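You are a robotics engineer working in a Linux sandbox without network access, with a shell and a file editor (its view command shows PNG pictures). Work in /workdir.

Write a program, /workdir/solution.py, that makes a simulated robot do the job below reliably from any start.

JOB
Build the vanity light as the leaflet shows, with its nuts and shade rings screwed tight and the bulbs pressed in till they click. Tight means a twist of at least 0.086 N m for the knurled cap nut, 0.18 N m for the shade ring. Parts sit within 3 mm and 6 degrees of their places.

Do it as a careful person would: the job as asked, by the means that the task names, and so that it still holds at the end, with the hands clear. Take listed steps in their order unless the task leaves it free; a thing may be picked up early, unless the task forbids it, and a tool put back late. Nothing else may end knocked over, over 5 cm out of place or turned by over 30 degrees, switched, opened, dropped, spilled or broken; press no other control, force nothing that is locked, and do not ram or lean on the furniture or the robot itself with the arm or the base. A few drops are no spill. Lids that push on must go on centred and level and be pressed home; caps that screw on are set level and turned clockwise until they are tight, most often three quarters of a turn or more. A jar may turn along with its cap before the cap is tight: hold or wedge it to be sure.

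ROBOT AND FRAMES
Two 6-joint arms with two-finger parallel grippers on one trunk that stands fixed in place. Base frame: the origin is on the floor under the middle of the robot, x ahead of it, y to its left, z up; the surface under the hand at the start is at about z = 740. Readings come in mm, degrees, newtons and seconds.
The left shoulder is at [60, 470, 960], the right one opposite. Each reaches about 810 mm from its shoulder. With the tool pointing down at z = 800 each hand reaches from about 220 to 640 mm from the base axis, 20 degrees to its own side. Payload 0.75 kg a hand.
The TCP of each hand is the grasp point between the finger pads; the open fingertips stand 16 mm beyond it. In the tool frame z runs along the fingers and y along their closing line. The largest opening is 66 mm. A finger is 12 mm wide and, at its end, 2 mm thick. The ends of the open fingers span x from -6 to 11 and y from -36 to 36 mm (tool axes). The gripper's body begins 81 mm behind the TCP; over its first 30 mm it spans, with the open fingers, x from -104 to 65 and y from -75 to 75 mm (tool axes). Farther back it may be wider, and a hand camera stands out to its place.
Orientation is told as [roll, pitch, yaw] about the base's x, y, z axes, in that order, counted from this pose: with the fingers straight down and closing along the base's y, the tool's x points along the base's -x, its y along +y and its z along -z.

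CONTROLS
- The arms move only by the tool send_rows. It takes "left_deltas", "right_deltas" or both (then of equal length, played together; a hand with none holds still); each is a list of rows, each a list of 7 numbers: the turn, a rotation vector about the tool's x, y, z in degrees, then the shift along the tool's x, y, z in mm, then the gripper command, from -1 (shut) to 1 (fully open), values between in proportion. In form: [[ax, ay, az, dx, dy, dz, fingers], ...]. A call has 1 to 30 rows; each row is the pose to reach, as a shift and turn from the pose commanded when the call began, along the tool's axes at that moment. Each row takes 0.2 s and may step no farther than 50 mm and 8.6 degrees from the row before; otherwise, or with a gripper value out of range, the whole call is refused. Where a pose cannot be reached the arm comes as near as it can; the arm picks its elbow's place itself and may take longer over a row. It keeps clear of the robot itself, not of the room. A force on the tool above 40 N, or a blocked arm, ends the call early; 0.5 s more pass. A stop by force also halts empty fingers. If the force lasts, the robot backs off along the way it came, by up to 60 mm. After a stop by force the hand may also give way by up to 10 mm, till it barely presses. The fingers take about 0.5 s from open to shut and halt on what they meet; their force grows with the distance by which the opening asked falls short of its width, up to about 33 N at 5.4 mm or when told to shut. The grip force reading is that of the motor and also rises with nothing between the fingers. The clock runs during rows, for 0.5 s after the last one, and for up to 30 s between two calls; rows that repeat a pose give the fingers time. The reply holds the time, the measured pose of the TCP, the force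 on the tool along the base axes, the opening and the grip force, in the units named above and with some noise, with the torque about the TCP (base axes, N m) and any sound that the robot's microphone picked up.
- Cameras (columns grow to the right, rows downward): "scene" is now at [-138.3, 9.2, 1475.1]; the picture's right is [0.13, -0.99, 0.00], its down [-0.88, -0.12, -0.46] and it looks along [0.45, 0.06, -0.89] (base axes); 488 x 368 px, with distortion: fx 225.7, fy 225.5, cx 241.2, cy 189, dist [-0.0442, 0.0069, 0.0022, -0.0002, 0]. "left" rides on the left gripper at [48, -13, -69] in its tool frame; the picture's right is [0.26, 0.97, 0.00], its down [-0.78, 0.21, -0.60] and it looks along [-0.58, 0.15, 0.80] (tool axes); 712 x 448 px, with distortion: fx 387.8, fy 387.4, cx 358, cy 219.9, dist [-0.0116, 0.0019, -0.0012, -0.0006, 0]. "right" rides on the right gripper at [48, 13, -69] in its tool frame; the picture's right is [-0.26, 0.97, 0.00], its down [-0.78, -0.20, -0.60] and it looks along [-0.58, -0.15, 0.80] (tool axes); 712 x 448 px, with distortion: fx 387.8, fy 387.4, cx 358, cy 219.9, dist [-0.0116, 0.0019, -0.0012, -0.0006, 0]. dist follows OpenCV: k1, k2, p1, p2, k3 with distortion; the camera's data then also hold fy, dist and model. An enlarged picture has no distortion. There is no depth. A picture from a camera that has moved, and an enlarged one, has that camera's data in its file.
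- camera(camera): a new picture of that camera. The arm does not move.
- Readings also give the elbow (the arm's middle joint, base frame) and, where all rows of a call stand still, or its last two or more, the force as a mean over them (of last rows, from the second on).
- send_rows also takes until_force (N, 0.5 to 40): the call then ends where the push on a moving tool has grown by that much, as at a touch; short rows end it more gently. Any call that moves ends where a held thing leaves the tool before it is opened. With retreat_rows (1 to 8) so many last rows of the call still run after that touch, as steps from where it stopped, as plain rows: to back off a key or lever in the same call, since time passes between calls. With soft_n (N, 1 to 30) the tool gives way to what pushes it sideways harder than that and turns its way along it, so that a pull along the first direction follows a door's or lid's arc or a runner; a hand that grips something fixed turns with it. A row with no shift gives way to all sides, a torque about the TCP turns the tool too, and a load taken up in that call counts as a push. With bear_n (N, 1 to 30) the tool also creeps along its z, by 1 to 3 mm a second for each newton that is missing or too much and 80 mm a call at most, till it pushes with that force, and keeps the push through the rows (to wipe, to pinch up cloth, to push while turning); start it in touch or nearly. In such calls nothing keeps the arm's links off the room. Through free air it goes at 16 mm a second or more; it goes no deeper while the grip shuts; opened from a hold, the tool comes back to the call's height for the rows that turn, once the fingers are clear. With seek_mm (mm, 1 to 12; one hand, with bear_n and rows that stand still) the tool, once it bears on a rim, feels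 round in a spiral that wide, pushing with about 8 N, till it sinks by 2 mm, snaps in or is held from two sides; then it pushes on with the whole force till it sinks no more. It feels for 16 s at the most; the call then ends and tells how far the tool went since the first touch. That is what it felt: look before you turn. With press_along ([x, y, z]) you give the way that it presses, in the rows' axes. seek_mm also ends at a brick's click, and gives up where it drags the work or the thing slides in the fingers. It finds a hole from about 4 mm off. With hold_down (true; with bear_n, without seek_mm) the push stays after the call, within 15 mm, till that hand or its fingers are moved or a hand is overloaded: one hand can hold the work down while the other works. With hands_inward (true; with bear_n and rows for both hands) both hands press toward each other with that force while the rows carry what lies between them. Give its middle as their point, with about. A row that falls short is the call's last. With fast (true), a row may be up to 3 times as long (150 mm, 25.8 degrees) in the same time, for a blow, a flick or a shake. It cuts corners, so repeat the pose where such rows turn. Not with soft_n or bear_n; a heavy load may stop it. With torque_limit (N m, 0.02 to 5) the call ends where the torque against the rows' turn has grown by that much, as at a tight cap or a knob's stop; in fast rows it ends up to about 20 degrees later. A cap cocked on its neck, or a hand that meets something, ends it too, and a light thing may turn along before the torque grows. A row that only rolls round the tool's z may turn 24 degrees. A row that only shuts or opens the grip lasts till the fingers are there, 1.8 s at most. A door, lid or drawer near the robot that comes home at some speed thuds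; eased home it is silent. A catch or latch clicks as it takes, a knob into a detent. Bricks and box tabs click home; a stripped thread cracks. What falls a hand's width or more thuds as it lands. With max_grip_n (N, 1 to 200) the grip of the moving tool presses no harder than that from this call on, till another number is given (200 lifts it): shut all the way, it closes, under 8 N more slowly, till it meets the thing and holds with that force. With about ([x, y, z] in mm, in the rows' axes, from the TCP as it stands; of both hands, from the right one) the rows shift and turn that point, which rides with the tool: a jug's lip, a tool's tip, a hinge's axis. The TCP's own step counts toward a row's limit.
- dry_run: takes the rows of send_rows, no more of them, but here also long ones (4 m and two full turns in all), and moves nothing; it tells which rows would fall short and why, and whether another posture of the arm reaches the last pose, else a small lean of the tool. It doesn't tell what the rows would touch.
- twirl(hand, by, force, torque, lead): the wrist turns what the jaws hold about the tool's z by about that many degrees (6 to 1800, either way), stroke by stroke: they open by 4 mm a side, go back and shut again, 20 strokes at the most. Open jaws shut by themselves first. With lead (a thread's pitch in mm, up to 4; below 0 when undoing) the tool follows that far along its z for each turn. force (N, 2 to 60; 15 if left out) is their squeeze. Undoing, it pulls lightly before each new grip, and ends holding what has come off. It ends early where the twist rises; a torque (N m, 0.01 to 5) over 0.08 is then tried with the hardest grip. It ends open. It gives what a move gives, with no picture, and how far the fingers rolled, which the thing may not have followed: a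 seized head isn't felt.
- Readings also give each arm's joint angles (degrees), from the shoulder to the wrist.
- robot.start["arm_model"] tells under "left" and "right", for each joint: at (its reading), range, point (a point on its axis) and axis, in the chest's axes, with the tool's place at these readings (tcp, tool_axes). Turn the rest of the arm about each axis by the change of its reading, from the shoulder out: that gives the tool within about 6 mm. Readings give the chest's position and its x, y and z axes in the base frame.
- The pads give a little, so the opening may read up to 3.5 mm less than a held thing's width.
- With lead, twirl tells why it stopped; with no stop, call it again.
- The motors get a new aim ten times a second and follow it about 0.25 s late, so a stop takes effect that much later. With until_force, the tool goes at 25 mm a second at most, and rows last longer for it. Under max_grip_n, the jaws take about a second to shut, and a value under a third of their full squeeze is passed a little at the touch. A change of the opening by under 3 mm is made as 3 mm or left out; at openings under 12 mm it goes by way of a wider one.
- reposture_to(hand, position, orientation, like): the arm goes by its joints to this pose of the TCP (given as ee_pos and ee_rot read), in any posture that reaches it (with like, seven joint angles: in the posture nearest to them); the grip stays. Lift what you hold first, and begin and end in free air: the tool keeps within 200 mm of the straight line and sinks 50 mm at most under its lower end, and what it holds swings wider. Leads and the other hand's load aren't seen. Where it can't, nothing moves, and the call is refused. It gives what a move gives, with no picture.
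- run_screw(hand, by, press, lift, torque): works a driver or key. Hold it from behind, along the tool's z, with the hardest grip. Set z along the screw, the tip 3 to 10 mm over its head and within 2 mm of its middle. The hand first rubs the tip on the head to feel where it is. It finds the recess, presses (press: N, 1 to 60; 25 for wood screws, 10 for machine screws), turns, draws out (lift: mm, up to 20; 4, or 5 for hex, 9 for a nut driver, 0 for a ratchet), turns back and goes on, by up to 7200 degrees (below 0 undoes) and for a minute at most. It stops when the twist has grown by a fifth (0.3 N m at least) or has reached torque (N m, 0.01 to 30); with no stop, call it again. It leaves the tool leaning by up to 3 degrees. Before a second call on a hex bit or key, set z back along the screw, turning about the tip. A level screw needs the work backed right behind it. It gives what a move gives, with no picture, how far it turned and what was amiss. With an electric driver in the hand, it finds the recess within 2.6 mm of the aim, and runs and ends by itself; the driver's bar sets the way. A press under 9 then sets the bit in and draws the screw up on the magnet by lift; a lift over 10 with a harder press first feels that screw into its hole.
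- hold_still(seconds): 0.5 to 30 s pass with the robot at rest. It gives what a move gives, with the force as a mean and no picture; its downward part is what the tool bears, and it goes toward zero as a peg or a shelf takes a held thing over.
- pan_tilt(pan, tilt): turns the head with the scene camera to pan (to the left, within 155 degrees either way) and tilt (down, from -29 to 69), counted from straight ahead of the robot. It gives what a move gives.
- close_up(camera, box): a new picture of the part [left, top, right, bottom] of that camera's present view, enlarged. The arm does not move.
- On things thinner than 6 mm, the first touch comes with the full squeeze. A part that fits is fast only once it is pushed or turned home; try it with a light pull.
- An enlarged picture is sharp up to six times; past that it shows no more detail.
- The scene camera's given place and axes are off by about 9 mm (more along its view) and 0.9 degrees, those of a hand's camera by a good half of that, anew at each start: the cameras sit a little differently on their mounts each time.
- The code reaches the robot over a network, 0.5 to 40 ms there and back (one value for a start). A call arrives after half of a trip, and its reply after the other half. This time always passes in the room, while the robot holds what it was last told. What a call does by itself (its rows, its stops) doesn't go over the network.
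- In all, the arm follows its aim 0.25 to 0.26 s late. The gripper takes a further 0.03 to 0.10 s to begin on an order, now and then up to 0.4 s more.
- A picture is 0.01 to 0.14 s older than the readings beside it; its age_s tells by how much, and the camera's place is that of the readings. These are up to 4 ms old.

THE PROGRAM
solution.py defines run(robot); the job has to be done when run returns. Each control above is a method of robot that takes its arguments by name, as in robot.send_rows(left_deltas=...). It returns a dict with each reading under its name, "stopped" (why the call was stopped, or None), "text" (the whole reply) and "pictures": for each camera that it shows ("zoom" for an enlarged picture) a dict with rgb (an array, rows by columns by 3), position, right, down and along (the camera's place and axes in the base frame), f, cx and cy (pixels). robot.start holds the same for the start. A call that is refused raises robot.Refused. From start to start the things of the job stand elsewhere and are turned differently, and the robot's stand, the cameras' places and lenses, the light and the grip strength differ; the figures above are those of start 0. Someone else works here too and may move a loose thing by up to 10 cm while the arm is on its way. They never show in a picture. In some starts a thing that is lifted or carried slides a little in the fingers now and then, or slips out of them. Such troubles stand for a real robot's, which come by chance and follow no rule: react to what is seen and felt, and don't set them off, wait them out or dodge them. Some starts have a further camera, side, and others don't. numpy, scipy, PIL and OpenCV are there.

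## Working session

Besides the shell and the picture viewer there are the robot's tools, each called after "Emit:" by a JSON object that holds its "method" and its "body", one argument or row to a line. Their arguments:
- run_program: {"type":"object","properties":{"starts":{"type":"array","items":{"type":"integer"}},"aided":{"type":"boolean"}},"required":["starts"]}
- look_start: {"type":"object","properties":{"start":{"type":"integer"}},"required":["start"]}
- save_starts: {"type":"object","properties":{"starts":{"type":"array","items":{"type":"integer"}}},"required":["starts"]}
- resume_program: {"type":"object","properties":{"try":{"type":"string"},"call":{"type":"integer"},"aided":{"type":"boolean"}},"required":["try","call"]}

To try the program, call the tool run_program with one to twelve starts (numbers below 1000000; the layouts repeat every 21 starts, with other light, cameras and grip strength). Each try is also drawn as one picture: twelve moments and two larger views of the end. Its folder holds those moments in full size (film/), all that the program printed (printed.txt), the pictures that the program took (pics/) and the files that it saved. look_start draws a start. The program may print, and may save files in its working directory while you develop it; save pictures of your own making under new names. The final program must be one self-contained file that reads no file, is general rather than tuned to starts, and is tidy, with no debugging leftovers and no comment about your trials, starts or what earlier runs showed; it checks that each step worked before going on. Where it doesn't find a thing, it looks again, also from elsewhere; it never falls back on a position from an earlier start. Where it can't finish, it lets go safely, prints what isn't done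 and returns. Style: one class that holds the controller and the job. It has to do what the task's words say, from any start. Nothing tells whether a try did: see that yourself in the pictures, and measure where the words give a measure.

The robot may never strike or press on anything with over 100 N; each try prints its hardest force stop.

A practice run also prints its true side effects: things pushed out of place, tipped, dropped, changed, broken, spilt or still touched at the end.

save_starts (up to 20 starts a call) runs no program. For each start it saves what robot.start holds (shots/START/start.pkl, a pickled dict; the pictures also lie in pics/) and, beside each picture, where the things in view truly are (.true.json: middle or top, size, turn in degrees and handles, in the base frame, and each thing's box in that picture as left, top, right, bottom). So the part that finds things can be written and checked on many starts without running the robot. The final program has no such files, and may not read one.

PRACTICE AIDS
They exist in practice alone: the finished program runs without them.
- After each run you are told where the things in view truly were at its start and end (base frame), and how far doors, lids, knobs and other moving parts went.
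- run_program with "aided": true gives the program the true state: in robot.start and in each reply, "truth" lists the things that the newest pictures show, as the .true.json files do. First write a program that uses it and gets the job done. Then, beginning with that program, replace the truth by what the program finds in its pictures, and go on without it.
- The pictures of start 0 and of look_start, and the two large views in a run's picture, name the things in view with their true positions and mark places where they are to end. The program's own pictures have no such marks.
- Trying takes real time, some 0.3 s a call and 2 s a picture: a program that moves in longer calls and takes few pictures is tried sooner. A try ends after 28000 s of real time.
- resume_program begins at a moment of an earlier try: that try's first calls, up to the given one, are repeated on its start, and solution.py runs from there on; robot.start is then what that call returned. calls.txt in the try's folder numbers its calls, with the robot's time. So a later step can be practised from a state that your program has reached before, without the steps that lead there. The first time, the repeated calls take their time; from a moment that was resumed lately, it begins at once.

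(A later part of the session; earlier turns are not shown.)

```bash
cd /workdir && ls && wc -l src/*
```

```text
G.pkl
__pycache__
alltruth.pkl
an1.py
an10.py
an11.py
an12.py
an13.py
an14.py
an15.py
an15b.py
an16.py
an17.py
an18.py
an19.py
an2.py
an20.py
an21.py
an22.py
an23.py
an24.py
an25.py
an26.py
an3.py
an30.py
an31.py
an32.py
an33.py
an4.py
an5.py
an6.py
an7.py
an8.py
an9.py
build.py
d1.py
dev.py
e9.py
exp1.py
exp2.py
exp3.py
exp4.py
exp5.py
exp6.py
exp7.py
exp8.py
far.py
fingers.pkl
fric.pkl
g1.py
g2.py
g3.py
harness.py
kin.py
lf.py
lf2.py
lg.py
lib.py
m1.png
m2.png
m3.png
mock.py
models.py
mont.py
nt.sh
old
p1.py
pics
pl1.py
pl2.py
poses.pkl
poses2.pkl
rp.py
runs
shots
solution.py
src
start0
sub.py
sv.py
sv2.py
sv3.py
sv4.py
sv5.py
sv6.py
sv7.py
t1.py
t2.py
t3.py
tr.py
truths.py
      0 src/__pycache__
    110 src/arms.py
    246 src/job.py
    125 src/look.py
    173 src/plan.py
    187 src/survey.py
    159 src/things.py
    370 src/vision.py
    276 src/work.py
   1646 totalwc: src/__pycache__: Is a directory
```

```bash
cd /workdir && cat nt.sh && ls runs | tail -20 && ./nt.sh 018_start6 | grep -v -E 'calib|settle|hidden' | wc
```

```text
#!/bin/bash
# nt.sh run [from] [to]: compact notes
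awk -v a=${2:-29} -v b=${3:-99999} '/^\[/{n=substr($1,2)+0} n>=a&&n<=b&&/^\[/' /workdir/runs/$1/notes.txt | grep -v 'KEPT\|  stock' | sed 's/  */ /g; s/\[ /[/g; s/ \]/]/g' | cut -c1-${W:-170}
013_start26
013_start47
013_start5
014_start1
014_start9
015_start1
015_start9
016_start1
016_start4
016_start6
016_start9
017_start1
017_start10
017_start4
017_start7
018_start1
018_start10
018_start4
018_start6
018_start7
    500    5315   29306
```

```bash
cd /workdir && cat src/arms.py src/things.py
```

```text
# ---------------------------------------------------------------- the arms

DOWN = np.diag([-1.0, 1.0, -1.0])
UPPER_ARM, ELBOW_OFFSET, FOREARM, HAND = 300.0, 60.0, 300.0, 199.7
LIMITS = np.radians([[-170, -100, 8, -120, 11, -170], [170, 68.5, 165, 120, 122, 170]])
REACH = 597.0
LEAST_STEP = np.radians([0.05, 0.15, 0.15, 0.05, 0.05, 0.1])
OPENING, FINGERTIP = 66.0, 16.0
# What is unknown about an arm: its joints' zeros, the place of its foot, and that of its fingers.
ARM_SPREAD = np.r_[np.radians([1.0, 1.0, 1.0, 2.5, 2.0, 2.0]), [5, 3, 1], np.radians([0.25] * 3),
                   [0.7, 0.4, 0.8], np.radians([0.3] * 3)]


def spins(axis, angles):
    """Rotations about x, y or z (0, 1, 2), for one angle or many."""
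    i, j = (axis + 1) % 3, (axis + 2) % 3
    R = np.zeros(np.shape(angles) + (3, 3))
    R[..., axis, axis] = 1
    R[..., i, i] = R[..., j, j] = np.cos(angles)
    R[..., j, i] = np.sin(angles)
    R[..., i, j] = -R[..., j, i]
    return R


def forward(q):
    """The tool's pose, counted from the shoulder, for one set of joint angles or many."""
    upper = spins(2, q[..., 0]) @ spins(1, q[..., 1])
    fore = upper @ spins(1, q[..., 2])
    T = np.tile(np.eye(4), q.shape[:-1] + (1, 1))
    T[..., :3, :3] = fore @ spins(2, q[..., 3]) @ spins(1, q[..., 4]) @ spins(2, q[..., 5])
    T[..., :3, 3] = upper @ [ELBOW_OFFSET, 0, UPPER_ARM] + FOREARM * fore[..., 2] + HAND * T[..., :3, 2]
    return T


def jacobian(q):
    """How the tool shifts and turns with each joint."""
    frames, R = [], np.eye(3)
    for axis, angle in zip((2, 1, 1, 2, 1, 2), q):
        R = R @ spins(axis, angle)
        frames.append(R)
    elbow = frames[1] @ [ELBOW_OFFSET, 0, UPPER_ARM]
    wrist = elbow + frames[2][:, 2] * FOREARM
    axes = np.array([frame[:, axis] for frame, axis in zip(frames, (2, 1, 1, 2, 1, 2))])
    levers = wrist + R[:, 2] * HAND - np.array([0 * wrist, 0 * wrist, elbow, wrist, wrist, wrist])
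    return np.vstack([np.cross(axes, levers).T, axes.T])


def backward(T):
    """The joint angles for one tool pose or many, and the wrist's distance from the shoulder."""
    wrist = T[..., :3, 3] - HAND * T[..., :3, 2]
    distance = np.linalg.norm(wrist, axis=-1)
    upper, lean = math.hypot(UPPER_ARM, ELBOW_OFFSET), math.atan2(ELBOW_OFFSET, UPPER_ARM)
    bend = np.arccos(np.clip((distance ** 2 - upper ** 2 - FOREARM ** 2) / (2 * upper * FOREARM), -1, 0.995))
    waist = np.arctan2(wrist[..., 1], wrist[..., 0])
    shoulder = np.arccos(wrist[..., 2] / distance) - np.arctan2(FOREARM * np.sin(bend), upper + FOREARM * np.cos(bend))
    R = np.swapaxes(spins(2, waist) @ spins(1, shoulder + bend), -1, -2) @ T[..., :3, :3]
    return np.stack([waist, shoulder - lean, bend + lean, np.arctan2(R[..., 1, 2], R[..., 0, 2]),
                     np.arccos(np.clip(R[..., 2, 2], -1, 1)), np.arctan2(R[..., 2, 1], -R[..., 2, 0])], -1), distance


def friction(q):
    """How far each joint's command leads it while it turns down (first row) or up (second row)."""
    reach = np.hypot(*forward(q)[:2, 3]) / 460
    return np.radians([[-0.17, -0.25 - 2.2 * reach, -0.8, -0.2, -0.35, -0.25], [0.17, -0.35 * reach, 0.2, 0.2, 0.28, 0.25]])


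def camera_mount(side):
    """The hand camera's pose in the tool's frame, as drawn."""
    along = unit([-0.5777, 0.153 * side, 0.8018])
    right = unit(np.cross(along, UP))
    return pose([48, -13 * side, -69], np.c_[right, np.cross(along, right), along])


def fingers(gap, grown=0.0):
    """The ends of both fingers as solids in the tool's frame."""
    solids = []
    for side in (-1, 1):
        corners = [(x + grown * np.sign(x - 4), side * (gap / 2 + y), z)
                   for z, xs, ys in ((16.0 + grown, (9.2, -0.8), (-grown, 1.65 + grown)),
                                     (-29.0, (18.2, -16.5), (4.4 - grown, 21.6 + grown))) for y in ys for x in xs]
        solids.append(hull(corners, [(0, 1), (2, 6), (1, 5), (0, 4), (0, 2)]))
    return solids


def finger_screens(gap):
    """Solids that cover all of the fingers that the hand's camera sees."""
    roots = [hull([(x, side * (gap / 2 + y), z) for y in (3.5, 26)
                   for x, z in ((19, -29), (-18, -29), (32, -45), (32, -70), (-33, -70))]) for side in (-1, 1)]
    return fingers(gap, 0.8) + roots


def finger_points(gap):
    """Points along the edges of both fingers, in the tool's frame."""
    tip, knuckle, root = ([(x, gap / 2 + y, z) for x in xs for y in ys] for xs, ys, z in (
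        ((-0.8, 9.2), (0, 1.65), 16), ((-16.5, 18.2), (4.4, 21.6), -29), ((-33, 32), (4.4, 26), -70)))
    points = np.r_[np.linspace(tip, knuckle, 6), np.linspace(knuckle, root, 3)[1:]].reshape(-1, 3)
    return np.r_[points, points * [1, -1, 1]]


def box_points(xs, ys, zs, step):
    """A grid of points that fills a box."""
    spans = [np.linspace(low, high, math.ceil((high - low) / step) + 1) for low, high in (xs, ys, zs)]
    return np.stack(np.meshgrid(*spans, indexing="ij"), -1).reshape(-1, 3)


# The finger rail, the camera, the motor's housing and the wrist.
BODY = np.r_[box_points((-22, 22), (-75, 75), (-106, -81), 25), box_points((38, 63), (-24, 24), (-113, -63), 25),
             box_points((-104, -54), (-25, 25), (-148, -98), 25), box_points((-35, 35), (-35, 35), (-200, -130), 35)]


# ---------------------------------------------------------------- the things (each from the middle of its foot)

def arc(radius, height, middle, first, count):
    return [(radius * math.cos(a), middle + height * math.sin(a)) for a in np.radians(np.linspace(first, 90, count))]


def tube(outer, inner, height):
    return lathe([(inner, 0), (outer, 0), (outer, height), (inner, height)], [0, 1, 2, 3], [1])


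TABLE, MAT = 740.0, 749.0
SOCKETS, STUDS = (-140.0, 0.0, 140.0), (-70.0, 70.0)
SOCKET_TOP, STUD_TOP, BAR_TOP = 80.0, 49.5, 38.0
SOCKET = lathe([(0, 33.8), (16, 33.8), (16, 78), (14.2, 80), (11.8, 80), (10.4, 78.4), (10.4, 68.2), (0, 68.2)], [1, 2, 5, 6], [1])
STUD = lathe([(0, 33.8), (2.4, 33.8), (2.4, 48.5), (0, 48.5)], [2], [1])
WOOD, PLATE = block(447.3, 98.5, 0, 15.5), block(398, 46.4, 15.5, 33.8)
FIXTURE = ([(WOOD, pose()), (PLATE, pose())] + [(SOCKET, pose([0, y, 0])) for y in SOCKETS]
           + [(STUD, pose([0, y, 0])) for y in STUDS])
GLOBE = 51.6
SHAPES = {
    "bar": block(410, 56, 0, 22, holes=[(y, 17.0) for y in SOCKETS] + [(y, 3.6) for y in STUDS]),
    "nut": lathe([(0, 0), (8.85, 0)] + arc(8.85, 6.5, 13.5, 0, 8), [1, 2], range(1, 9)),
    "cup": lathe([(16.5, 0), (23, 0), (26.9, 6), (26.9, 17.5), (16.5, 17.5)], [0, 2, 3, 4], [2]),
    "gasket": lathe([(16.7, 0), (25.1, 0), (25.1, 4), (16.7, 4)], [1, 2, 3], [1]),
    "shade": lathe([(17, 0), (30, 0), (42, 6), (51.7, 14), (58.8, 24), (61.4, 33.8), (58.5, 33.8), (55.8, 24), (48.2, 15),
                    (39, 8), (29, 4.4), (17, 4.4)], [0, 5, 11], [2, 3, 4]),
    "ring": tube(22.7, 17.6, 19.6),
    "bulb": lathe([(0, 0), (8.5, 0), (10, 1.5), (10, 12), (13.5, 12), (13.7, 23.7)] + arc(22.5, 22.5, GLOBE, -46.5, 15),
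                  [1, 4, 6], [2, 4, 5], [(GLOBE, 22.5)]),
}
BALL = lathe(arc(22.5, 22.5, GLOBE, -90, 13), [], [], [(GLOBE, 22.5)])
STAND = tube(17.5, 11.5, 14)
PEG = lathe([(0, 0), (24.7, 0), (24.7, 8), (15.5, 8), (15.5, 12), (0, 12)], [], [])


def skin(shape, step):
    """Points on a shape's surface, or for a box on its top and bottom."""
    if shape.kind == "block":
        low, high = shape.lines.min((0, 1)), shape.lines.max((0, 1))
        return np.concatenate([box_points((low[0], high[0]), (low[1], high[1]), (z, z), step) for z in (low[2], high[2])])
    profile = np.concatenate([np.linspace(p, p + d, math.ceil(np.linalg.norm(d) / step), endpoint=False)
                              for p, d in zip(shape.P, shape.D)])
    return np.concatenate([circle(r, step)[0] * r + UP * z for r, z in profile])


def across(height, pitches, pad=(3.0, FINGERTIP), cost=0.0):
    """Grips across a round part. The point pad (x, z) of the fingers comes to lie at that height of its axis;
    a pitch above zero leans the tool so that its camera is on top."""
    return [Record(T=pose(UP * height, spins(1, math.radians(pitch)) @ DOWN) @ pose([-pad[0], 0, -pad[1]]), cost=cost)
            for pitch in pitches]


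def by_tips(pitches):
    """Grips across a flat ring, with the lowest corner of the fingertips just below its foot."""
    shifts = np.clip(0.15 * np.array(pitches), -3, 3)
    return [across(-2.3 + (5 - abs(shift)) * math.sin(math.radians(abs(pitch))), [pitch], (4.2 - shift, FINGERTIP))[0]
            for pitch, shift in zip(pitches, shifts)]


def by_wall(radius, height, lean, cost):
    """Grips on the wall of a dish, from outside, with the camera to either side."""
    return [Record(T=pose([radius, 0, height], spins(1, math.radians(lean)) @ spins(2, side * math.pi / 2) @ DOWN)
                   @ pose([-4, 0, -FINGERTIP]), cost=cost) for side in (1, -1)]


PITCHES = (0, 10, -10, 20, -20, 28, -28, 35, -35, 42, -42, 48, -48)
FLAT = (80, -80, 90, -90, 100, -100, 110, -110, 120, -120, 130, -130)
STEEP = (53, -53, 58, -58, 62, -62, 66, -66, 70, -70)
# In the leaflet's order. posts: where along the fixture the parts go. entry, caught, rest, seat: the heights of a
# part's foot where it meets its post, below which it is safely on it, where it is let go, and where it ends.
# opening, width, least: the fingers' gap on the way to a part, on it, and below which it is gone.
KINDS = {
    "bar": Record(posts=(0.0,), entry=59.5, caught=45.0, rest=16.0, seat=16.0, opening=66, width=55.5, least=50,
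                  grips=[Record(T=pose(UP * 22, spins(2, math.pi / 2) @ DOWN), cost=0.0)]),
    "nut": Record(posts=STUDS, entry=STUD_TOP, caught=47.0, rest=43.0, seat=BAR_TOP, opening=32, width=17.0, least=12,
                  grips=across(5, PITCHES) + across(10, PITCHES, cost=1.5) + across(7, STEEP + FLAT, (3, 13), 1.0)),
    "cup": Record(posts=SOCKETS, entry=SOCKET_TOP, caught=67.0, rest=BAR_TOP, seat=BAR_TOP, opening=66, width=52.5, least=44,
                  grips=across(9, PITCHES) + across(9, STEEP, cost=1.0)),
    "gasket": Record(posts=SOCKETS, entry=SOCKET_TOP + 3, caught=86.0, rest=80.5, seat=55.5, opening=63, width=50.0, least=15,
                     grips=by_tips(PITCHES)),
    "shade": Record(posts=SOCKETS, entry=SOCKET_TOP, caught=68.0, rest=59.5, seat=59.5, opening=20, width=3.6, least=1.0,
                    grips=by_wall(57.3, 23.7, 18, 0.0) + by_wall(55.2, 21.0, 30, 2.0) + by_wall(55.2, 22.0, 42, 6.0)),
    "ring": Record(posts=SOCKETS, entry=SOCKET_TOP, caught=75.5, rest=71.0, seat=64.0, opening=59, width=44.3, least=38,
                   grips=across(8, PITCHES) + across(12, PITCHES[5:] + STEEP, cost=1.5)),
    "bulb": Record(posts=SOCKETS, entry=SOCKET_TOP, caught=76.0, rest=71.0, seat=68.2, opening=58, width=44.0, least=38,
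                   grips=across(GLOBE, (0, -10, -20, -30, -37, -44, -51, -58, -65, -77, -90, -102, -114), (3, 8))
                   + across(GLOBE, (30, 40, 50, 60), (3, 8), 6.0)),
}
# grip: the least and the greatest height of the fingertips above the foot. pitch in mm a turn, squeeze in N. stop: the growth of the torque that
# ends a stroke, and tight: the reading that proves the part tight, with the wrist's friction and a margin (N m).
THREADS = {"nut": Record(grip=(4.5, 11.0), pitch=0.8, squeeze=15, stop=0.1, tight=0.17),
           "ring": Record(grip=(5.0, 15.0), pitch=2.5, squeeze=15, stop=0.16, tight=0.28)}
# The ranges of lightness and yellowness that colour_of() gives for each kind.
COLOURS = {"bar": ((-0.6, 0.6), (0.1, 0.7)), "nut": ((-0.75, -0.05), (0, 0.85)), "cup": ((-0.7, 0.45), (0, 0.78)),
           "gasket": ((-1.4, -0.25), (-0.1, 0.65)), "shade": ((0, 0.8), (-0.1, 0.35)), "ring": ((-0.8, 0.3), (0.7, 1.9)),
           "bulb": ((-0.25, 0.7), (0, 0.5))}
# The mat and what is fixed on it, from the fixture's place at the start. The leaflet stands behind the mat.
MAT_SIDES, LEAFLET_SIDES, TABLE_SIDES = ((-160, 180), (-475, 475)), ((252, 420), (-222, 222)), ((-205, 330), (-700, 700))
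BESIDE_MAT = ((-110, 130), (525, 590))
ON_MAT = [(STAND, pose([x, 440, 0])) for x in (-75, 10, 95)] + [(PEG, pose([130, y, 0])) for y in (45, 125, 205)]
MAP_CORNER, MAP_SIZE, CELL = np.array([100, -800]), (420, 950), 2.0
SHADES_ON = [Record(kind="shade", T=pose([0, y, KINDS["shade"].seat]), slot=True) for y in SOCKETS]
STAND_OFF, RELAY_COST = 60.0, 8.0
TILES = ((0, 0, 364, 229), (348, 0, 712, 229), (174, 200, 538, 429))


def cells(X):
    """The cells of the height map that points lie over."""
    return tuple(np.clip(((X[..., k] - MAP_CORNER[k]) / CELL).astype(int), 0, MAP_SIZE[k] - 1) for k in (0, 1))


def overlap(heights, poses, points):
    """For each pose, how deep the lowest of the points that it carries lies in a height map."""
    X = points @ np.swapaxes(poses[..., :3, :3], -1, -2) + poses[..., None, :3, 3]
    return (heights[cells(X)] - X[..., 2]).max(-1)


def inside(X, sides, margin=0.0):
    (x0, x1), (y0, y1) = sides
    return (X[..., 0] > x0 - margin) & (X[..., 0] < x1 + margin) & (X[..., 1] > y0 - margin) & (X[..., 1] < y1 + margin)


def lying(kind, place, heading):
    """The pose of a nut, or of a bulb, that lies on its side over a place with its top toward heading."""
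    shape, over = SHAPES[kind], BALL if kind == "bulb" else SHAPES[kind]
    R = spins(2, heading) @ spins(1, math.radians(77 if kind == "bulb" else 90))
    low = (shape.P[:, 1] * R[2, 2] - shape.P[:, 0] * abs(R[2, 0])).min()
    return pose(place - R @ over.middle * [1, 1, 0] - UP * low, R)


def lean_of(T):
    """How far a tool's pose leans from pointing straight down, in degrees."""
    return degrees_between(T[:3, 2], -UP)


def tipped(kind, grip):
    """A part's pose over its resting one when it is let go. It may tip a little, so that the hand leans less."""
    tilt = math.radians(np.clip(lean_of(grip.T) - 35, 0, 25))
    return pose(UP * SHAPES[kind].size * math.sin(tilt), turn(unit(np.cross(grip.T[:3, 2], -UP)) * tilt))


def colour_of(view, shape, T, screens):
    """A solid's lightness against what is round it, its yellowness, and the lightness of what is round it
    against the bright parts of the picture, all as logarithms."""
    eye = view.T[:3, 3]
    X = carry(T, skin(shape, shape.size / 5))
    X = X + 0.8 * unit(eye - X)
    around = carry(T, shape.middle) + circle(shape.size, 3)[0] @ view.T[:3, :3].T * (1.15 * shape.size + 4)
    colours = []
    for points, solids in ((X, [(shape, T)] + screens), (around, view.screens)):
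        uv = project(view, points)
        keep = (uv > 0).all(1) & (uv < view.size - 1).all(1)
        for solid, P in solids:
            keep[keep] = ~hides(solid, carry(inverse(P), points[keep]), carry(inverse(P), eye))
        colours.append(np.median(sample(view.image, uv[keep]) if keep.any() else view.image[::8, ::8].reshape(-1, 3), 0))
    own, ground = colours
    return np.array([own[1] - ground[1], own[0] - own[2], ground[1] - np.percentile(view.image[::8, ::8, 1], 85)])
```

```bash
cd /workdir && cat src/job.py src/look.py
```

```text
class Hitch(Exception):
    """A step went wrong and has to be tried again."""


class VanityLight:
    """Builds the vanity light. Poses are in the base frame, as the calibrated arms know it."""

    def __init__(self, robot):
        self.robot = robot
        self.arms = [self.new_arm("left", 1), self.new_arm("right", -1)]
        self.take_readings(robot.start)
        self.fixture = self.mat = None
        self.doubt = np.diag(np.r_[ARM_SPREAD, ARM_SPREAD, np.zeros(6)] ** 2)
        self.doubt[36:, 36:] = np.kron(np.ones((2, 2)), np.diag([100, 100, 0.3]) ** 2)
        self.parts, self.phantoms, self.last_seen = [], [], {}
        self.slots = [Record(kind=kind, y=y, part=None, done=False, turned=0.0) for kind in KINDS for y in KINDS[kind].posts]

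    # ------------------------------------------------------------ where the arms are

    def new_arm(self, name, side):
        start = self.robot.start
        shoulder = np.array(start["arm_model"][name]["point"][1]) + np.round(start["chest position"])
        arm = Record(name=name, side=side, shoulder=shoulder, error=np.zeros(18), mount=camera_mount(side),
                     lead=np.zeros((2, 6)), way=np.ones(6, int), aim=None, sure=False, opening=OPENING,
                     held=None, parked=False)
        view = view_of(start["pictures"][name])
        arm.told_mount = inverse(self.told_pose(arm, start)) @ view.T
        arm.lens = Record(f=view.f, c=view.c, dist=view.dist, size=view.size)
        return arm

    @staticmethod
    def told_pose(arm, reply):
        R = Rotation.from_euler("xyz", reply[arm.name + "_ee_rot"], degrees=True).as_matrix()
        return pose(reply[arm.name + "_ee_pos"], R @ DOWN)

    def take_readings(self, reply):
        self.reply = reply
        for arm in self.arms:
            arm.q = backward(shifted(self.told_pose(arm, reply), -arm.shoulder))[0]
            arm.gap = reply[arm.name + "_finger_gap"]
            if reply["stopped"] or arm.aim is None:
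                arm.aim, arm.sure = arm.q, False

    @staticmethod
    def tool(arm, q=None):
        """The pose of the fingers at the joint readings q (one set or many), or at the present ones."""
        e = arm.error
        return pose(arm.shoulder + e[6:9], turn(e[9:12])) @ forward((arm.q if q is None else q) + e[:6]) @ moved(pose(), e[12:])

    @staticmethod
    def joints(arm, T):
        """The inverse of tool(), with the wrist's distance from the shoulder."""
        e = arm.error
        q, distance = backward(inverse(pose(arm.shoulder + e[6:9], turn(e[9:12]))) @ T @ inverse(moved(pose(), e[12:])))
        return q - e[:6], distance

    def sighting_model(self, view):
        """How the fixture, as a view shows it, moves with the unknowns (both arms' errors, the fixture's and
        the mat's place), and the scatter that they do not explain."""
        arm, p = view.arm, view.tool[:3, 3]
        first, out = 18 * (arm.side < 0), lever(self.fixture[:3, 3] - p)
        J = np.zeros((6, 42))
        J[:, first:first + 18] = out @ np.hstack([jacobian(view.q + arm.error[:6]), lever(p - arm.shoulder),
                                                  np.kron(np.eye(2), view.tool[:3, :3])])
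        J[[0, 1, 5], [36, 37, 38]] = -1
        return J, out @ spread_of([0.35, 0.35, 0.7], 0.15) @ out.T

    def unsettle_fixture(self, shift, degrees):
        """The fixture stands loose; after a touch its place is less sure."""
        self.doubt[36:39, 36:39] += np.diag([shift, shift, math.radians(degrees)]) ** 2

    def calibrate(self, view, fit):
        """An iterated Kalman step: corrects the arm's errors and the fixture's place by a fit of the fixture."""
        seen, total, blur = inverse(view.tool) @ fit.T, np.zeros(42), 2 * np.linalg.inv(fit.information + 1e-6 * np.eye(6))
        self.doubt[:36, :36] += np.diag(np.kron([view.arm.side > 0, view.arm.side < 0], 0.03 * ARM_SPREAD) ** 2)
        J, scatter = self.sighting_model(view)
        miss = difference(self.fixture, fit.T)
        surprise = miss @ np.linalg.solve(J @ self.doubt @ J.T + scatter + blur, miss)
        if surprise > 25:
            self.unsettle_fixture(max(5.0, np.linalg.norm(miss[:2])), max(1.0, abs(math.degrees(miss[5]))))
        told = difference(fit.T @ inverse(self.fixture) @ view.tool, view.tool) * D6  #dbg
        for _ in range(3):
            J, scatter = self.sighting_model(view)
            gain = self.doubt @ J.T @ np.linalg.inv(J @ self.doubt @ J.T + scatter + blur)
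            step = gain @ (difference(self.fixture, view.tool @ seen) + J @ total) - total
            total += step
            for k, arm in enumerate(self.arms):
                arm.error = arm.error + step[18 * k:18 * k + 18]
            self.fixture = moved(self.fixture, np.r_[step[36:38], 0, 0, 0, step[38]])
            self.placed(view)
        was, self.mat = self.mat, moved(self.mat, np.r_[total[39:41], 0, 0, 0, total[41]])
        for part in self.parts:
            part.T = part.T if part.slot else self.mat @ inverse(was) @ part.T
        self.doubt -= gain @ J @ self.doubt
        self.doubt = (self.doubt + self.doubt.T) / 2
        self.note('    calib %.2f n%d chi %.0f' % (fit.score, fit.count, surprise), told, 'fixture', total[36:39] * [1, 1, 57.3])  #dbg

    # ------------------------------------------------------------ moving

    def lead(self, arm, q):
        """How far the joints' commands must lead them, going the way that they last went."""
        return (friction(q) + arm.lead)[arm.way, range(6)]

    def jump(self, arm, T):
        """Goes to T by the joints. From then on the commanded pose is known, which rows count from."""
        q = self.joints(arm, T)[0]
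        arm.way = (q > arm.q).astype(int)
        arm.aim, arm.sure = q + self.lead(arm, q), True
        aim = shifted(forward(arm.aim), arm.shoulder)
        angles = Rotation.from_matrix(aim[:3, :3] @ DOWN).as_euler("xyz", degrees=True)
        self.take_readings(self.robot.reposture_to(hand=arm.name, position=aim[:3, 3].tolist(), orientation=angles.tolist()))

    def rows_for(self, arm, path):
        """Rows that carry the soft joints along a path of (joint readings, opening) in spite of their friction."""
        back, last, rows = inverse(forward(arm.aim)), arm.q, []
        arm.asked = np.zeros(6, bool)
        for q, opening in path:
            if q is not None:
                go = abs(q - last) > np.where((q > last) == arm.way, 0.3, 1) * LEAST_STEP
                arm.way = np.where(go, q > last, arm.way)
                arm.aim = np.where(go, q + self.lead(arm, q), arm.aim)
                arm.asked |= go
                last = np.where(go, q, last)
            T, arm.opening = back @ forward(arm.aim), arm.opening if opening is None else opening
            rows.append(np.r_[np.degrees(rotvec(T)), T[:3, 3], 2 * arm.opening / OPENING - 1])
        return rows

    def follow(self, *moves, free=True, **options):
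        """Plays paths, given as pairs of arm and path, together. A move through free air must run to its end,
        and teaches the joints' friction."""
        length = max(len(path) for _, path in moves)
        for first in range(0, length, 30):
            rows = {arm.name + "_deltas": np.array(self.rows_for(arm, (path + [(None, None)] * length)[first:min(first + 30, length)]))
                    for arm, path in moves}
            pace = {"fast": True} if any(map(too_long, rows.values())) else {}
            self.take_readings(self.robot.send_rows(**{k: v.tolist() for k, v in rows.items()}, **pace, **options))
            self.feel_loads()
            if self.reply["stopped"]:
                if free:
                    raise Hitch("a move was stopped: " + self.reply["stopped"])
                return
        for arm, _ in moves:
            if free and arm.sure and self.joints(arm, self.tool(arm))[1] < 550:
                surprise = np.clip(arm.aim - arm.q - self.lead(arm, arm.q), -0.006, 0.006)
                arm.lead[arm.way, range(6)] += 0.15 * surprise * arm.asked

    def feel_loads(self):
        for arm in self.arms:
            if arm.held and (arm.gap < KINDS[arm.held.part.kind].least or self.reply[arm.name + "_grasp_force"] < 4):
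                part = arm.held.part
                part.T, arm.held = self.pose_of(part), None
                self.forget(part)
                raise Hitch(f"the {part.kind} slipped out of the fingers")

    def paced(self, arm, joints, pace=1.0, ease=True):
        """A path of evenly paced rows along a chain of joint readings, easing out at its end."""
        T = self.tool(arm, joints)
        turns = Rotation.from_matrix(np.swapaxes(T[:-1, :3, :3], 1, 2) @ T[1:, :3, :3]).magnitude()
        times = np.max([np.linalg.norm(np.diff(T[:, :3, 3], axis=0), axis=1) / 60, turns / 0.33,
                        abs(np.diff(joints, axis=0)).max(1) / 0.4], 0) / pace
        times = np.r_[0, np.cumsum(times + 1e-6)]
        end = times[-1] - ease * min(0.2, 0.3 * times[-1])
        at = np.r_[np.linspace(0, end, math.ceil(end) + 1)[1:], [times[-1]] * ease]
        return [(q, None) for q in np.transpose([np.interp(at, times, angles) for angles in joints.T])]

    def straight(self, arm, *poses, pace=1.0, ease=True):
        """A path in straight lines through poses. A first row takes up the joints' slack, so that the tool
        sets out the right way."""
        poses = [self.tool(arm)] + list(poses)
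        chain = [moved(a, difference(b, a) * t) for a, b in zip(poses, poses[1:]) for t in (0.25, 0.5, 0.75, 1)]
        joints = self.joints(arm, np.array(poses[:1] + chain))[0]
        slack = np.clip(joints[1] - arm.q, -1.1 * LEAST_STEP, 1.1 * LEAST_STEP)
        turns_back = (slack[1] > 0) != arm.way[1]
        return [(arm.q + slack, None)] * int(turns_back) + self.paced(arm, joints, pace, ease)

    def go(self, arm, *poses, pace=1.0, **options):
        self.follow((arm, self.straight(arm, *poses, pace=pace)), **options)

    def grip(self, arm, opening, **options):
        self.follow((arm, [(None, opening)]), **options)

    def relax(self, arm, opening, **options):
        """Commands each joint to the middle of its friction, where it neither creeps nor pushes, and sets the grip."""
        aim = arm.q + (friction(arm.q) + arm.lead).mean(0)
        T = inverse(forward(arm.aim)) @ forward(aim)
        rows = [[*np.degrees(rotvec(T)), *T[:3, 3], 2 * gap / OPENING - 1] for gap in (arm.opening, opening)]
        arm.aim, arm.opening = aim, opening
        self.take_readings(self.robot.send_rows(**{arm.name + "_deltas": np.array(rows).tolist()}, **options))

    def raised(self, arm, T, height):
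        """The joints for T raised by that much, and drawn in if it would be out of reach."""
        wrist = T[:3, 3] - HAND * T[:3, 2] + UP * height - arm.shoulder
        shift = UP * height - unit(wrist) * max(np.linalg.norm(wrist) - 585, 0) * (height > 0)
        return np.clip(self.joints(arm, shifted(T, shift))[0], *LIMITS) if height else self.joints(arm, T)[0]

    def fly(self, arm, T, opening=None):
        """Goes to T in an arc that keeps the hand and its load clear of everything."""
        for other in self.arms:
            if other is not arm and not other.parked:
                other.parked = arm.parked = True
                self.fly(other, self.parking(other))
                other.parked = True
        arm.parked = False
        points = np.r_[BODY, finger_points(max(arm.gap, opening or 0))]
        if arm.held:
            points = np.r_[points, carry(arm.held.T, skin(SHAPES[arm.held.part.kind], 14))]
        ground, heights = self.relief(self.standing()).wide, (0, 30, 60, 100, 160)
        ups, downs = ([self.raised(arm, P, height) for height in heights] for P in (self.tool(arm), T))
        ways = self.tool(arm, np.linspace(np.array(ups)[:, None], np.array(downs)[None], 18))
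        want = np.maximum(overlap(ground, ways, points) + 25, 0)
        cost = want.max(0) + want.mean(0) + 0.04 * np.add.outer(heights, heights)
        up, down = np.unravel_index(np.argmin(cost), cost.shape)
        stops = [arm.q, ups[up], downs[down], downs[0]]
        legs = self.paced(arm, np.concatenate([np.linspace(a, b, 6) for a, b in zip(stops, stops[1:])]))
        path = [(q, opening) for q, _ in legs]
        if not arm.sure:
            self.follow((arm, path[:-1] or [(None, opening)]))
            self.jump(arm, T)
        else:
            self.follow((arm, path))

    @staticmethod
    def parking(arm):
        return pose(arm.shoulder + [290, 0, 20], DOWN)

    def settle(self, arm, goal, point, within, tries=3):
        """Brings a point of the tool's frame to where it lies at the pose goal, most exactly in the level.
        The wrist does the fine part. Returns how far off the point still is in the level."""
        for attempt in range(tries + 1):
            T = self.tool(arm)
            miss = difference(goal @ pose(point), T @ pose(point))
            off = np.linalg.norm(miss[:2])
            self.note('    settle', miss * D6)  #dbg
            miss[2] *= not -2.5 < miss[2] < 4.5
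            if off < within * (1 + 0.15 * attempt) and not miss[2] or attempt == tries:
                return off
            J = lever(T[:3, :3] @ point) @ jacobian(arm.q + arm.error[:6])
            weight = 1 / np.array([0.1, 0.1, 1.3, 0.012, 0.012, 0.012])
            for joints in ([3, 4], [0, 4], [3, 4, 5], [0, 3, 4, 5], [0, 1, 3, 4, 5], [0, 2, 3, 4, 5], [0, 1, 2, 3, 4, 5]):
                step = np.zeros(6)
                step[joints] = np.linalg.lstsq(weight[:, None] * J[:, joints], weight * miss, rcond=None)[0]
                if np.linalg.norm(weight * (miss - J @ step)) < 1.8:
                    break
            self.follow((arm, [(arm.q + step, None)]))

    # ------------------------------------------------------------ looking

    def snap(self, arm, box=None, patience=2):
        """A picture from the hand, or an enlarged part of it. It is taken again if the arm had not come to rest."""
        if box is None:
            view = view_of(self.robot.camera(camera=arm.name)["pictures"][arm.name])
        else:
            view = view_of(self.robot.close_up(camera=arm.name, box=[float(v) for v in box])["pictures"]["zoom"])
        view.arm, view.gap, view.enlarged = arm, arm.gap, box is not None
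        view.q = backward(shifted(view.T @ inverse(arm.told_mount), -arm.shoulder))[0]
        drift = np.linalg.norm((forward(view.q) - forward(arm.q))[:3, 3])
        if drift > 0.3: self.note('    drift %.2f' % drift)  #dbg
        if patience and drift > 0.7 and box is None:
            self.take_readings(self.robot.hold_still(seconds=0.5))
            return self.snap(arm, box, patience - 1)
        return self.placed(view)

    def placed(self, view):
        """Gives a view its camera's pose and what blocks it, by the present calibration."""
        view.tool = self.tool(view.arm, view.q)
        view.T = view.tool @ view.arm.mount
        view.screens = [(solid, view.tool) for solid in finger_screens(view.gap)]
        return view

    def find_mount(self, arm, views):
        """Finds how the camera sits on the hand from where the fingers show."""
        rgb = np.median([view.rgb for view in views], 0).astype(np.uint8)
        still = [Record(**{**vars(view), "T": pose(), "screens": []}) for view in views]
        blend = Record(**{**vars(still[0]), "image": smoothed(rgb)})
        solids = [(solid, inverse(camera_mount(arm.side))) for solid in fingers(views[0].gap)]
        starts = [(score, pose(np.r_[shift * (100 + depth) / blend.f, depth])) for depth in range(-16, 17, 4)
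                  for score, shift in scored_shifts(blend, edges_of(blend, [(s, shifted(T, UP * depth)) for s, T in solids]), 90, 2)]
        fits = [fit_body([blend], solids, T, spread_of(6, 0.6), reaches=(14, 8, 4, 2), prior=pose())
                for _, T in sorted(starts, key=lambda start: -start[0])[:8]]
        fit = fit_body(still, solids, max(fits, key=lambda f: f.score).T, spread_of(5, 0.5), reaches=(4, 2, 2), prior=pose())
        arm.mount = camera_mount(arm.side) @ inverse(fit.T)
        return fit.score

    def pose_of(self, part):
        """Where a part is: on the fixture, in a hand or by itself."""
        arm = next((arm for arm in self.arms if arm.held and arm.held.part is part), None)
        return self.tool(arm) @ arm.held.T if arm else self.fixture @ part.T if part.slot else part.T

    def landmarks(self):
        """What shows the fixture's place exactly, in its frame, and the parts that only hide it."""
        rings = [part for part in self.parts if part.slot and part.slot.done and part.kind == "ring"]
        marks = FIXTURE + [(SHAPES["ring"], part.T) for part in rings]
        return marks, [(SHAPES[part.kind], self.pose_of(part)) for part in self.parts if not any(part is r for r in rings)]

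    def fit_fixture(self, view, guesses, spread, radius):
        """The best fit of the fixture within radius pixels of any guessed pose, or None if it is out of sight."""
        marks, screens = self.landmarks()
        starts = []
        for T in guesses:
            edges = edges_of(view, [(shape, T @ P) for shape, P in marks], screens + view.screens, 7)
            if len(edges.X) >= 25:
                middle, share = edges.X.mean(0), min(1, len(edges.X) / 200) ** 0.3
                starts += [(score * share, shifted(T, on_level(view, project(view, middle) + shift, middle[2]) - middle), T)
                           for score, shift in (scored_shifts(view, edges, radius, 2) if radius > 16 else [(1, 0)])]
        fits = [fit_body([view], marks, start, spread, screens, (12, 8, 4, 2), T)
                for _, start, T in sorted(starts, key=lambda start: -start[0])[:4]]
        return max(fits, key=lambda fit: fit.score * min(1, fit.count / 200) ** 0.3, default=None)

    def sight_fixture(self, view, least=25):
        """Fits the fixture near where it is expected, and learns from that. Tells whether it was there,
        or None if too little of it is in sight."""
        J, scatter = self.sighting_model(view)
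        spread = 3 * (J @ self.doubt @ J.T + scatter)
        edges = edges_of(view, [(shape, self.fixture @ T) for shape, T in FIXTURE], view.screens, 10)
        rows = normal_rows(view, edges, self.fixture[:3, 3])
        radius = min(2 * math.sqrt(((rows @ spread) * rows).sum(1).max(initial=0)), 70)
        yaws = (0, -0.05, 0.05) if spread[5, 5] > 0.04 ** 2 else (0,)
        fit = self.fit_fixture(view, [moved(self.fixture, [0, 0, 0, 0, 0, yaw]) for yaw in yaws], spread, radius)
        if fit is None or fit.count < least:
            self.note('    fixture hidden')  #dbg
            return None
        if fit.score < 0.42:
            self.note('    fixture not seen %.2f n%d' % (fit.score, fit.count))  #dbg
            return False
        self.calibrate(view, fit)
        return True

    def fit_part(self, view, kind, guesses, spread, slack, screens=(), tries=3, squash=1.0):
        """The best fit of a part to a view, from the likeliest of the guessed poses and their shifts by up to slack mm.
        squash scales the part along its y."""
        shape, starts, screens, form = SHAPES[kind], [], list(screens), np.diag([1, squash, 1, 1])
        for T in guesses:
            middle = carry(T, shape.middle)
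            edges, scale = edges_of(view, [(shape, T @ form)], screens + view.screens), carry(inverse(view.T), middle)[2] / view.f[0]
            for score, shift in scored_shifts(view, edges, slack / scale, 2) if len(edges.X) > 10 else []:
                starts.append((score * len(edges.X) ** 0.15, pose(middle + view.T[:3, :2] @ shift * scale, T), pose(middle, T)))
        fits = [fit_body([view], [(shape, pose(-shape.middle) @ form)], start, spread, screens, (8, 5, 3, 2), prior)
                for _, start, prior in sorted(starts, key=lambda start: -start[0])[:tries]]
        fit = max(fits, key=lambda fit: fit.score * fit.count ** 0.15, default=Record(T=guesses[0] @ pose(shape.middle), score=0.0, count=0))
        fit.T = fit.T @ pose(-shape.middle)
        return self.judged(fit, view, kind, screens)

    @staticmethod
    def judged(fit, view, kind, screens):
        """Gives a fit its worth, which also counts its colour and how much of the part shows."""
        shape = SHAPES[kind]
        fit.kind, fit.view, fit.place = kind, view, carry(fit.T, shape.middle)
        step = 5 * max(np.linalg.norm(fit.place - view.T[:3, 3]) - 0.5 * min(shape.size, 100), 40) / view.f[0]
        fit.share = fit.count / len(outline(shape, carry(inverse(fit.T), view.T[:3, 3]), step)[0])
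        colour, (low, high) = colour_of(view, shape, fit.T, screens + view.screens), np.transpose([*COLOURS[kind], (-0.9, 9)])
        odd = np.linalg.norm(colour - np.clip(colour, low, high))
        near = np.linalg.norm(fit.place - view.T[:3, 3]) < 220
        shown = min(1, fit.share / (0.45 if kind == "bar" else 0.65) * (1 + 0.3 * near))
        fit.worth = fit.score * shown ** 0.6 / (1 + (odd / (0.9 if near else 0.3)) ** 2)
        return fit

    def sight_load(self, view):
        """Measures how the part lies in the fingers. Tells whether that is nearly as it was thought."""
        held = view.arm.held
        kind, was = held.part.kind, held.T
        axes = np.kron(np.eye(2), view.tool[:3, :3])
        spread = axes @ spread_of([2.5, 1.0 + 3 * (kind == "shade"), 2.5], [2.5 + 2.5 * (kind == "shade"), 5, 2.5]) @ axes.T
        swings = [(a, b, 0) for a in ((0, -0.12, 0.12, -0.24, 0.24) if kind == "shade" else (0,)) for b in (0, -0.15, 0.15, -0.3, 0.3)]
        guesses = [view.tool @ pose([3, 0, 12], turn(by)) @ pose([-3, 0, -12]) @ held.T for by in swings]
        fit = self.fit_part(view, kind, guesses, spread, 6, tries=5, squash=min((view.gap + 1) / 50.2, 1) if kind == "gasket" else 1)
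        self.note('    load %.2f n%d' % (fit.score, fit.count), difference(inverse(view.tool) @ fit.T, held.T) * D6, 'at', (inverse(view.tool) @ fit.T)[:3, 3], 'gap', view.gap)  #dbg
        if fit.score > 0.3:
            held.T = inverse(view.tool) @ fit.T
        return degrees_between(was[:3, 2], held.T[:3, 2]) < 10
```

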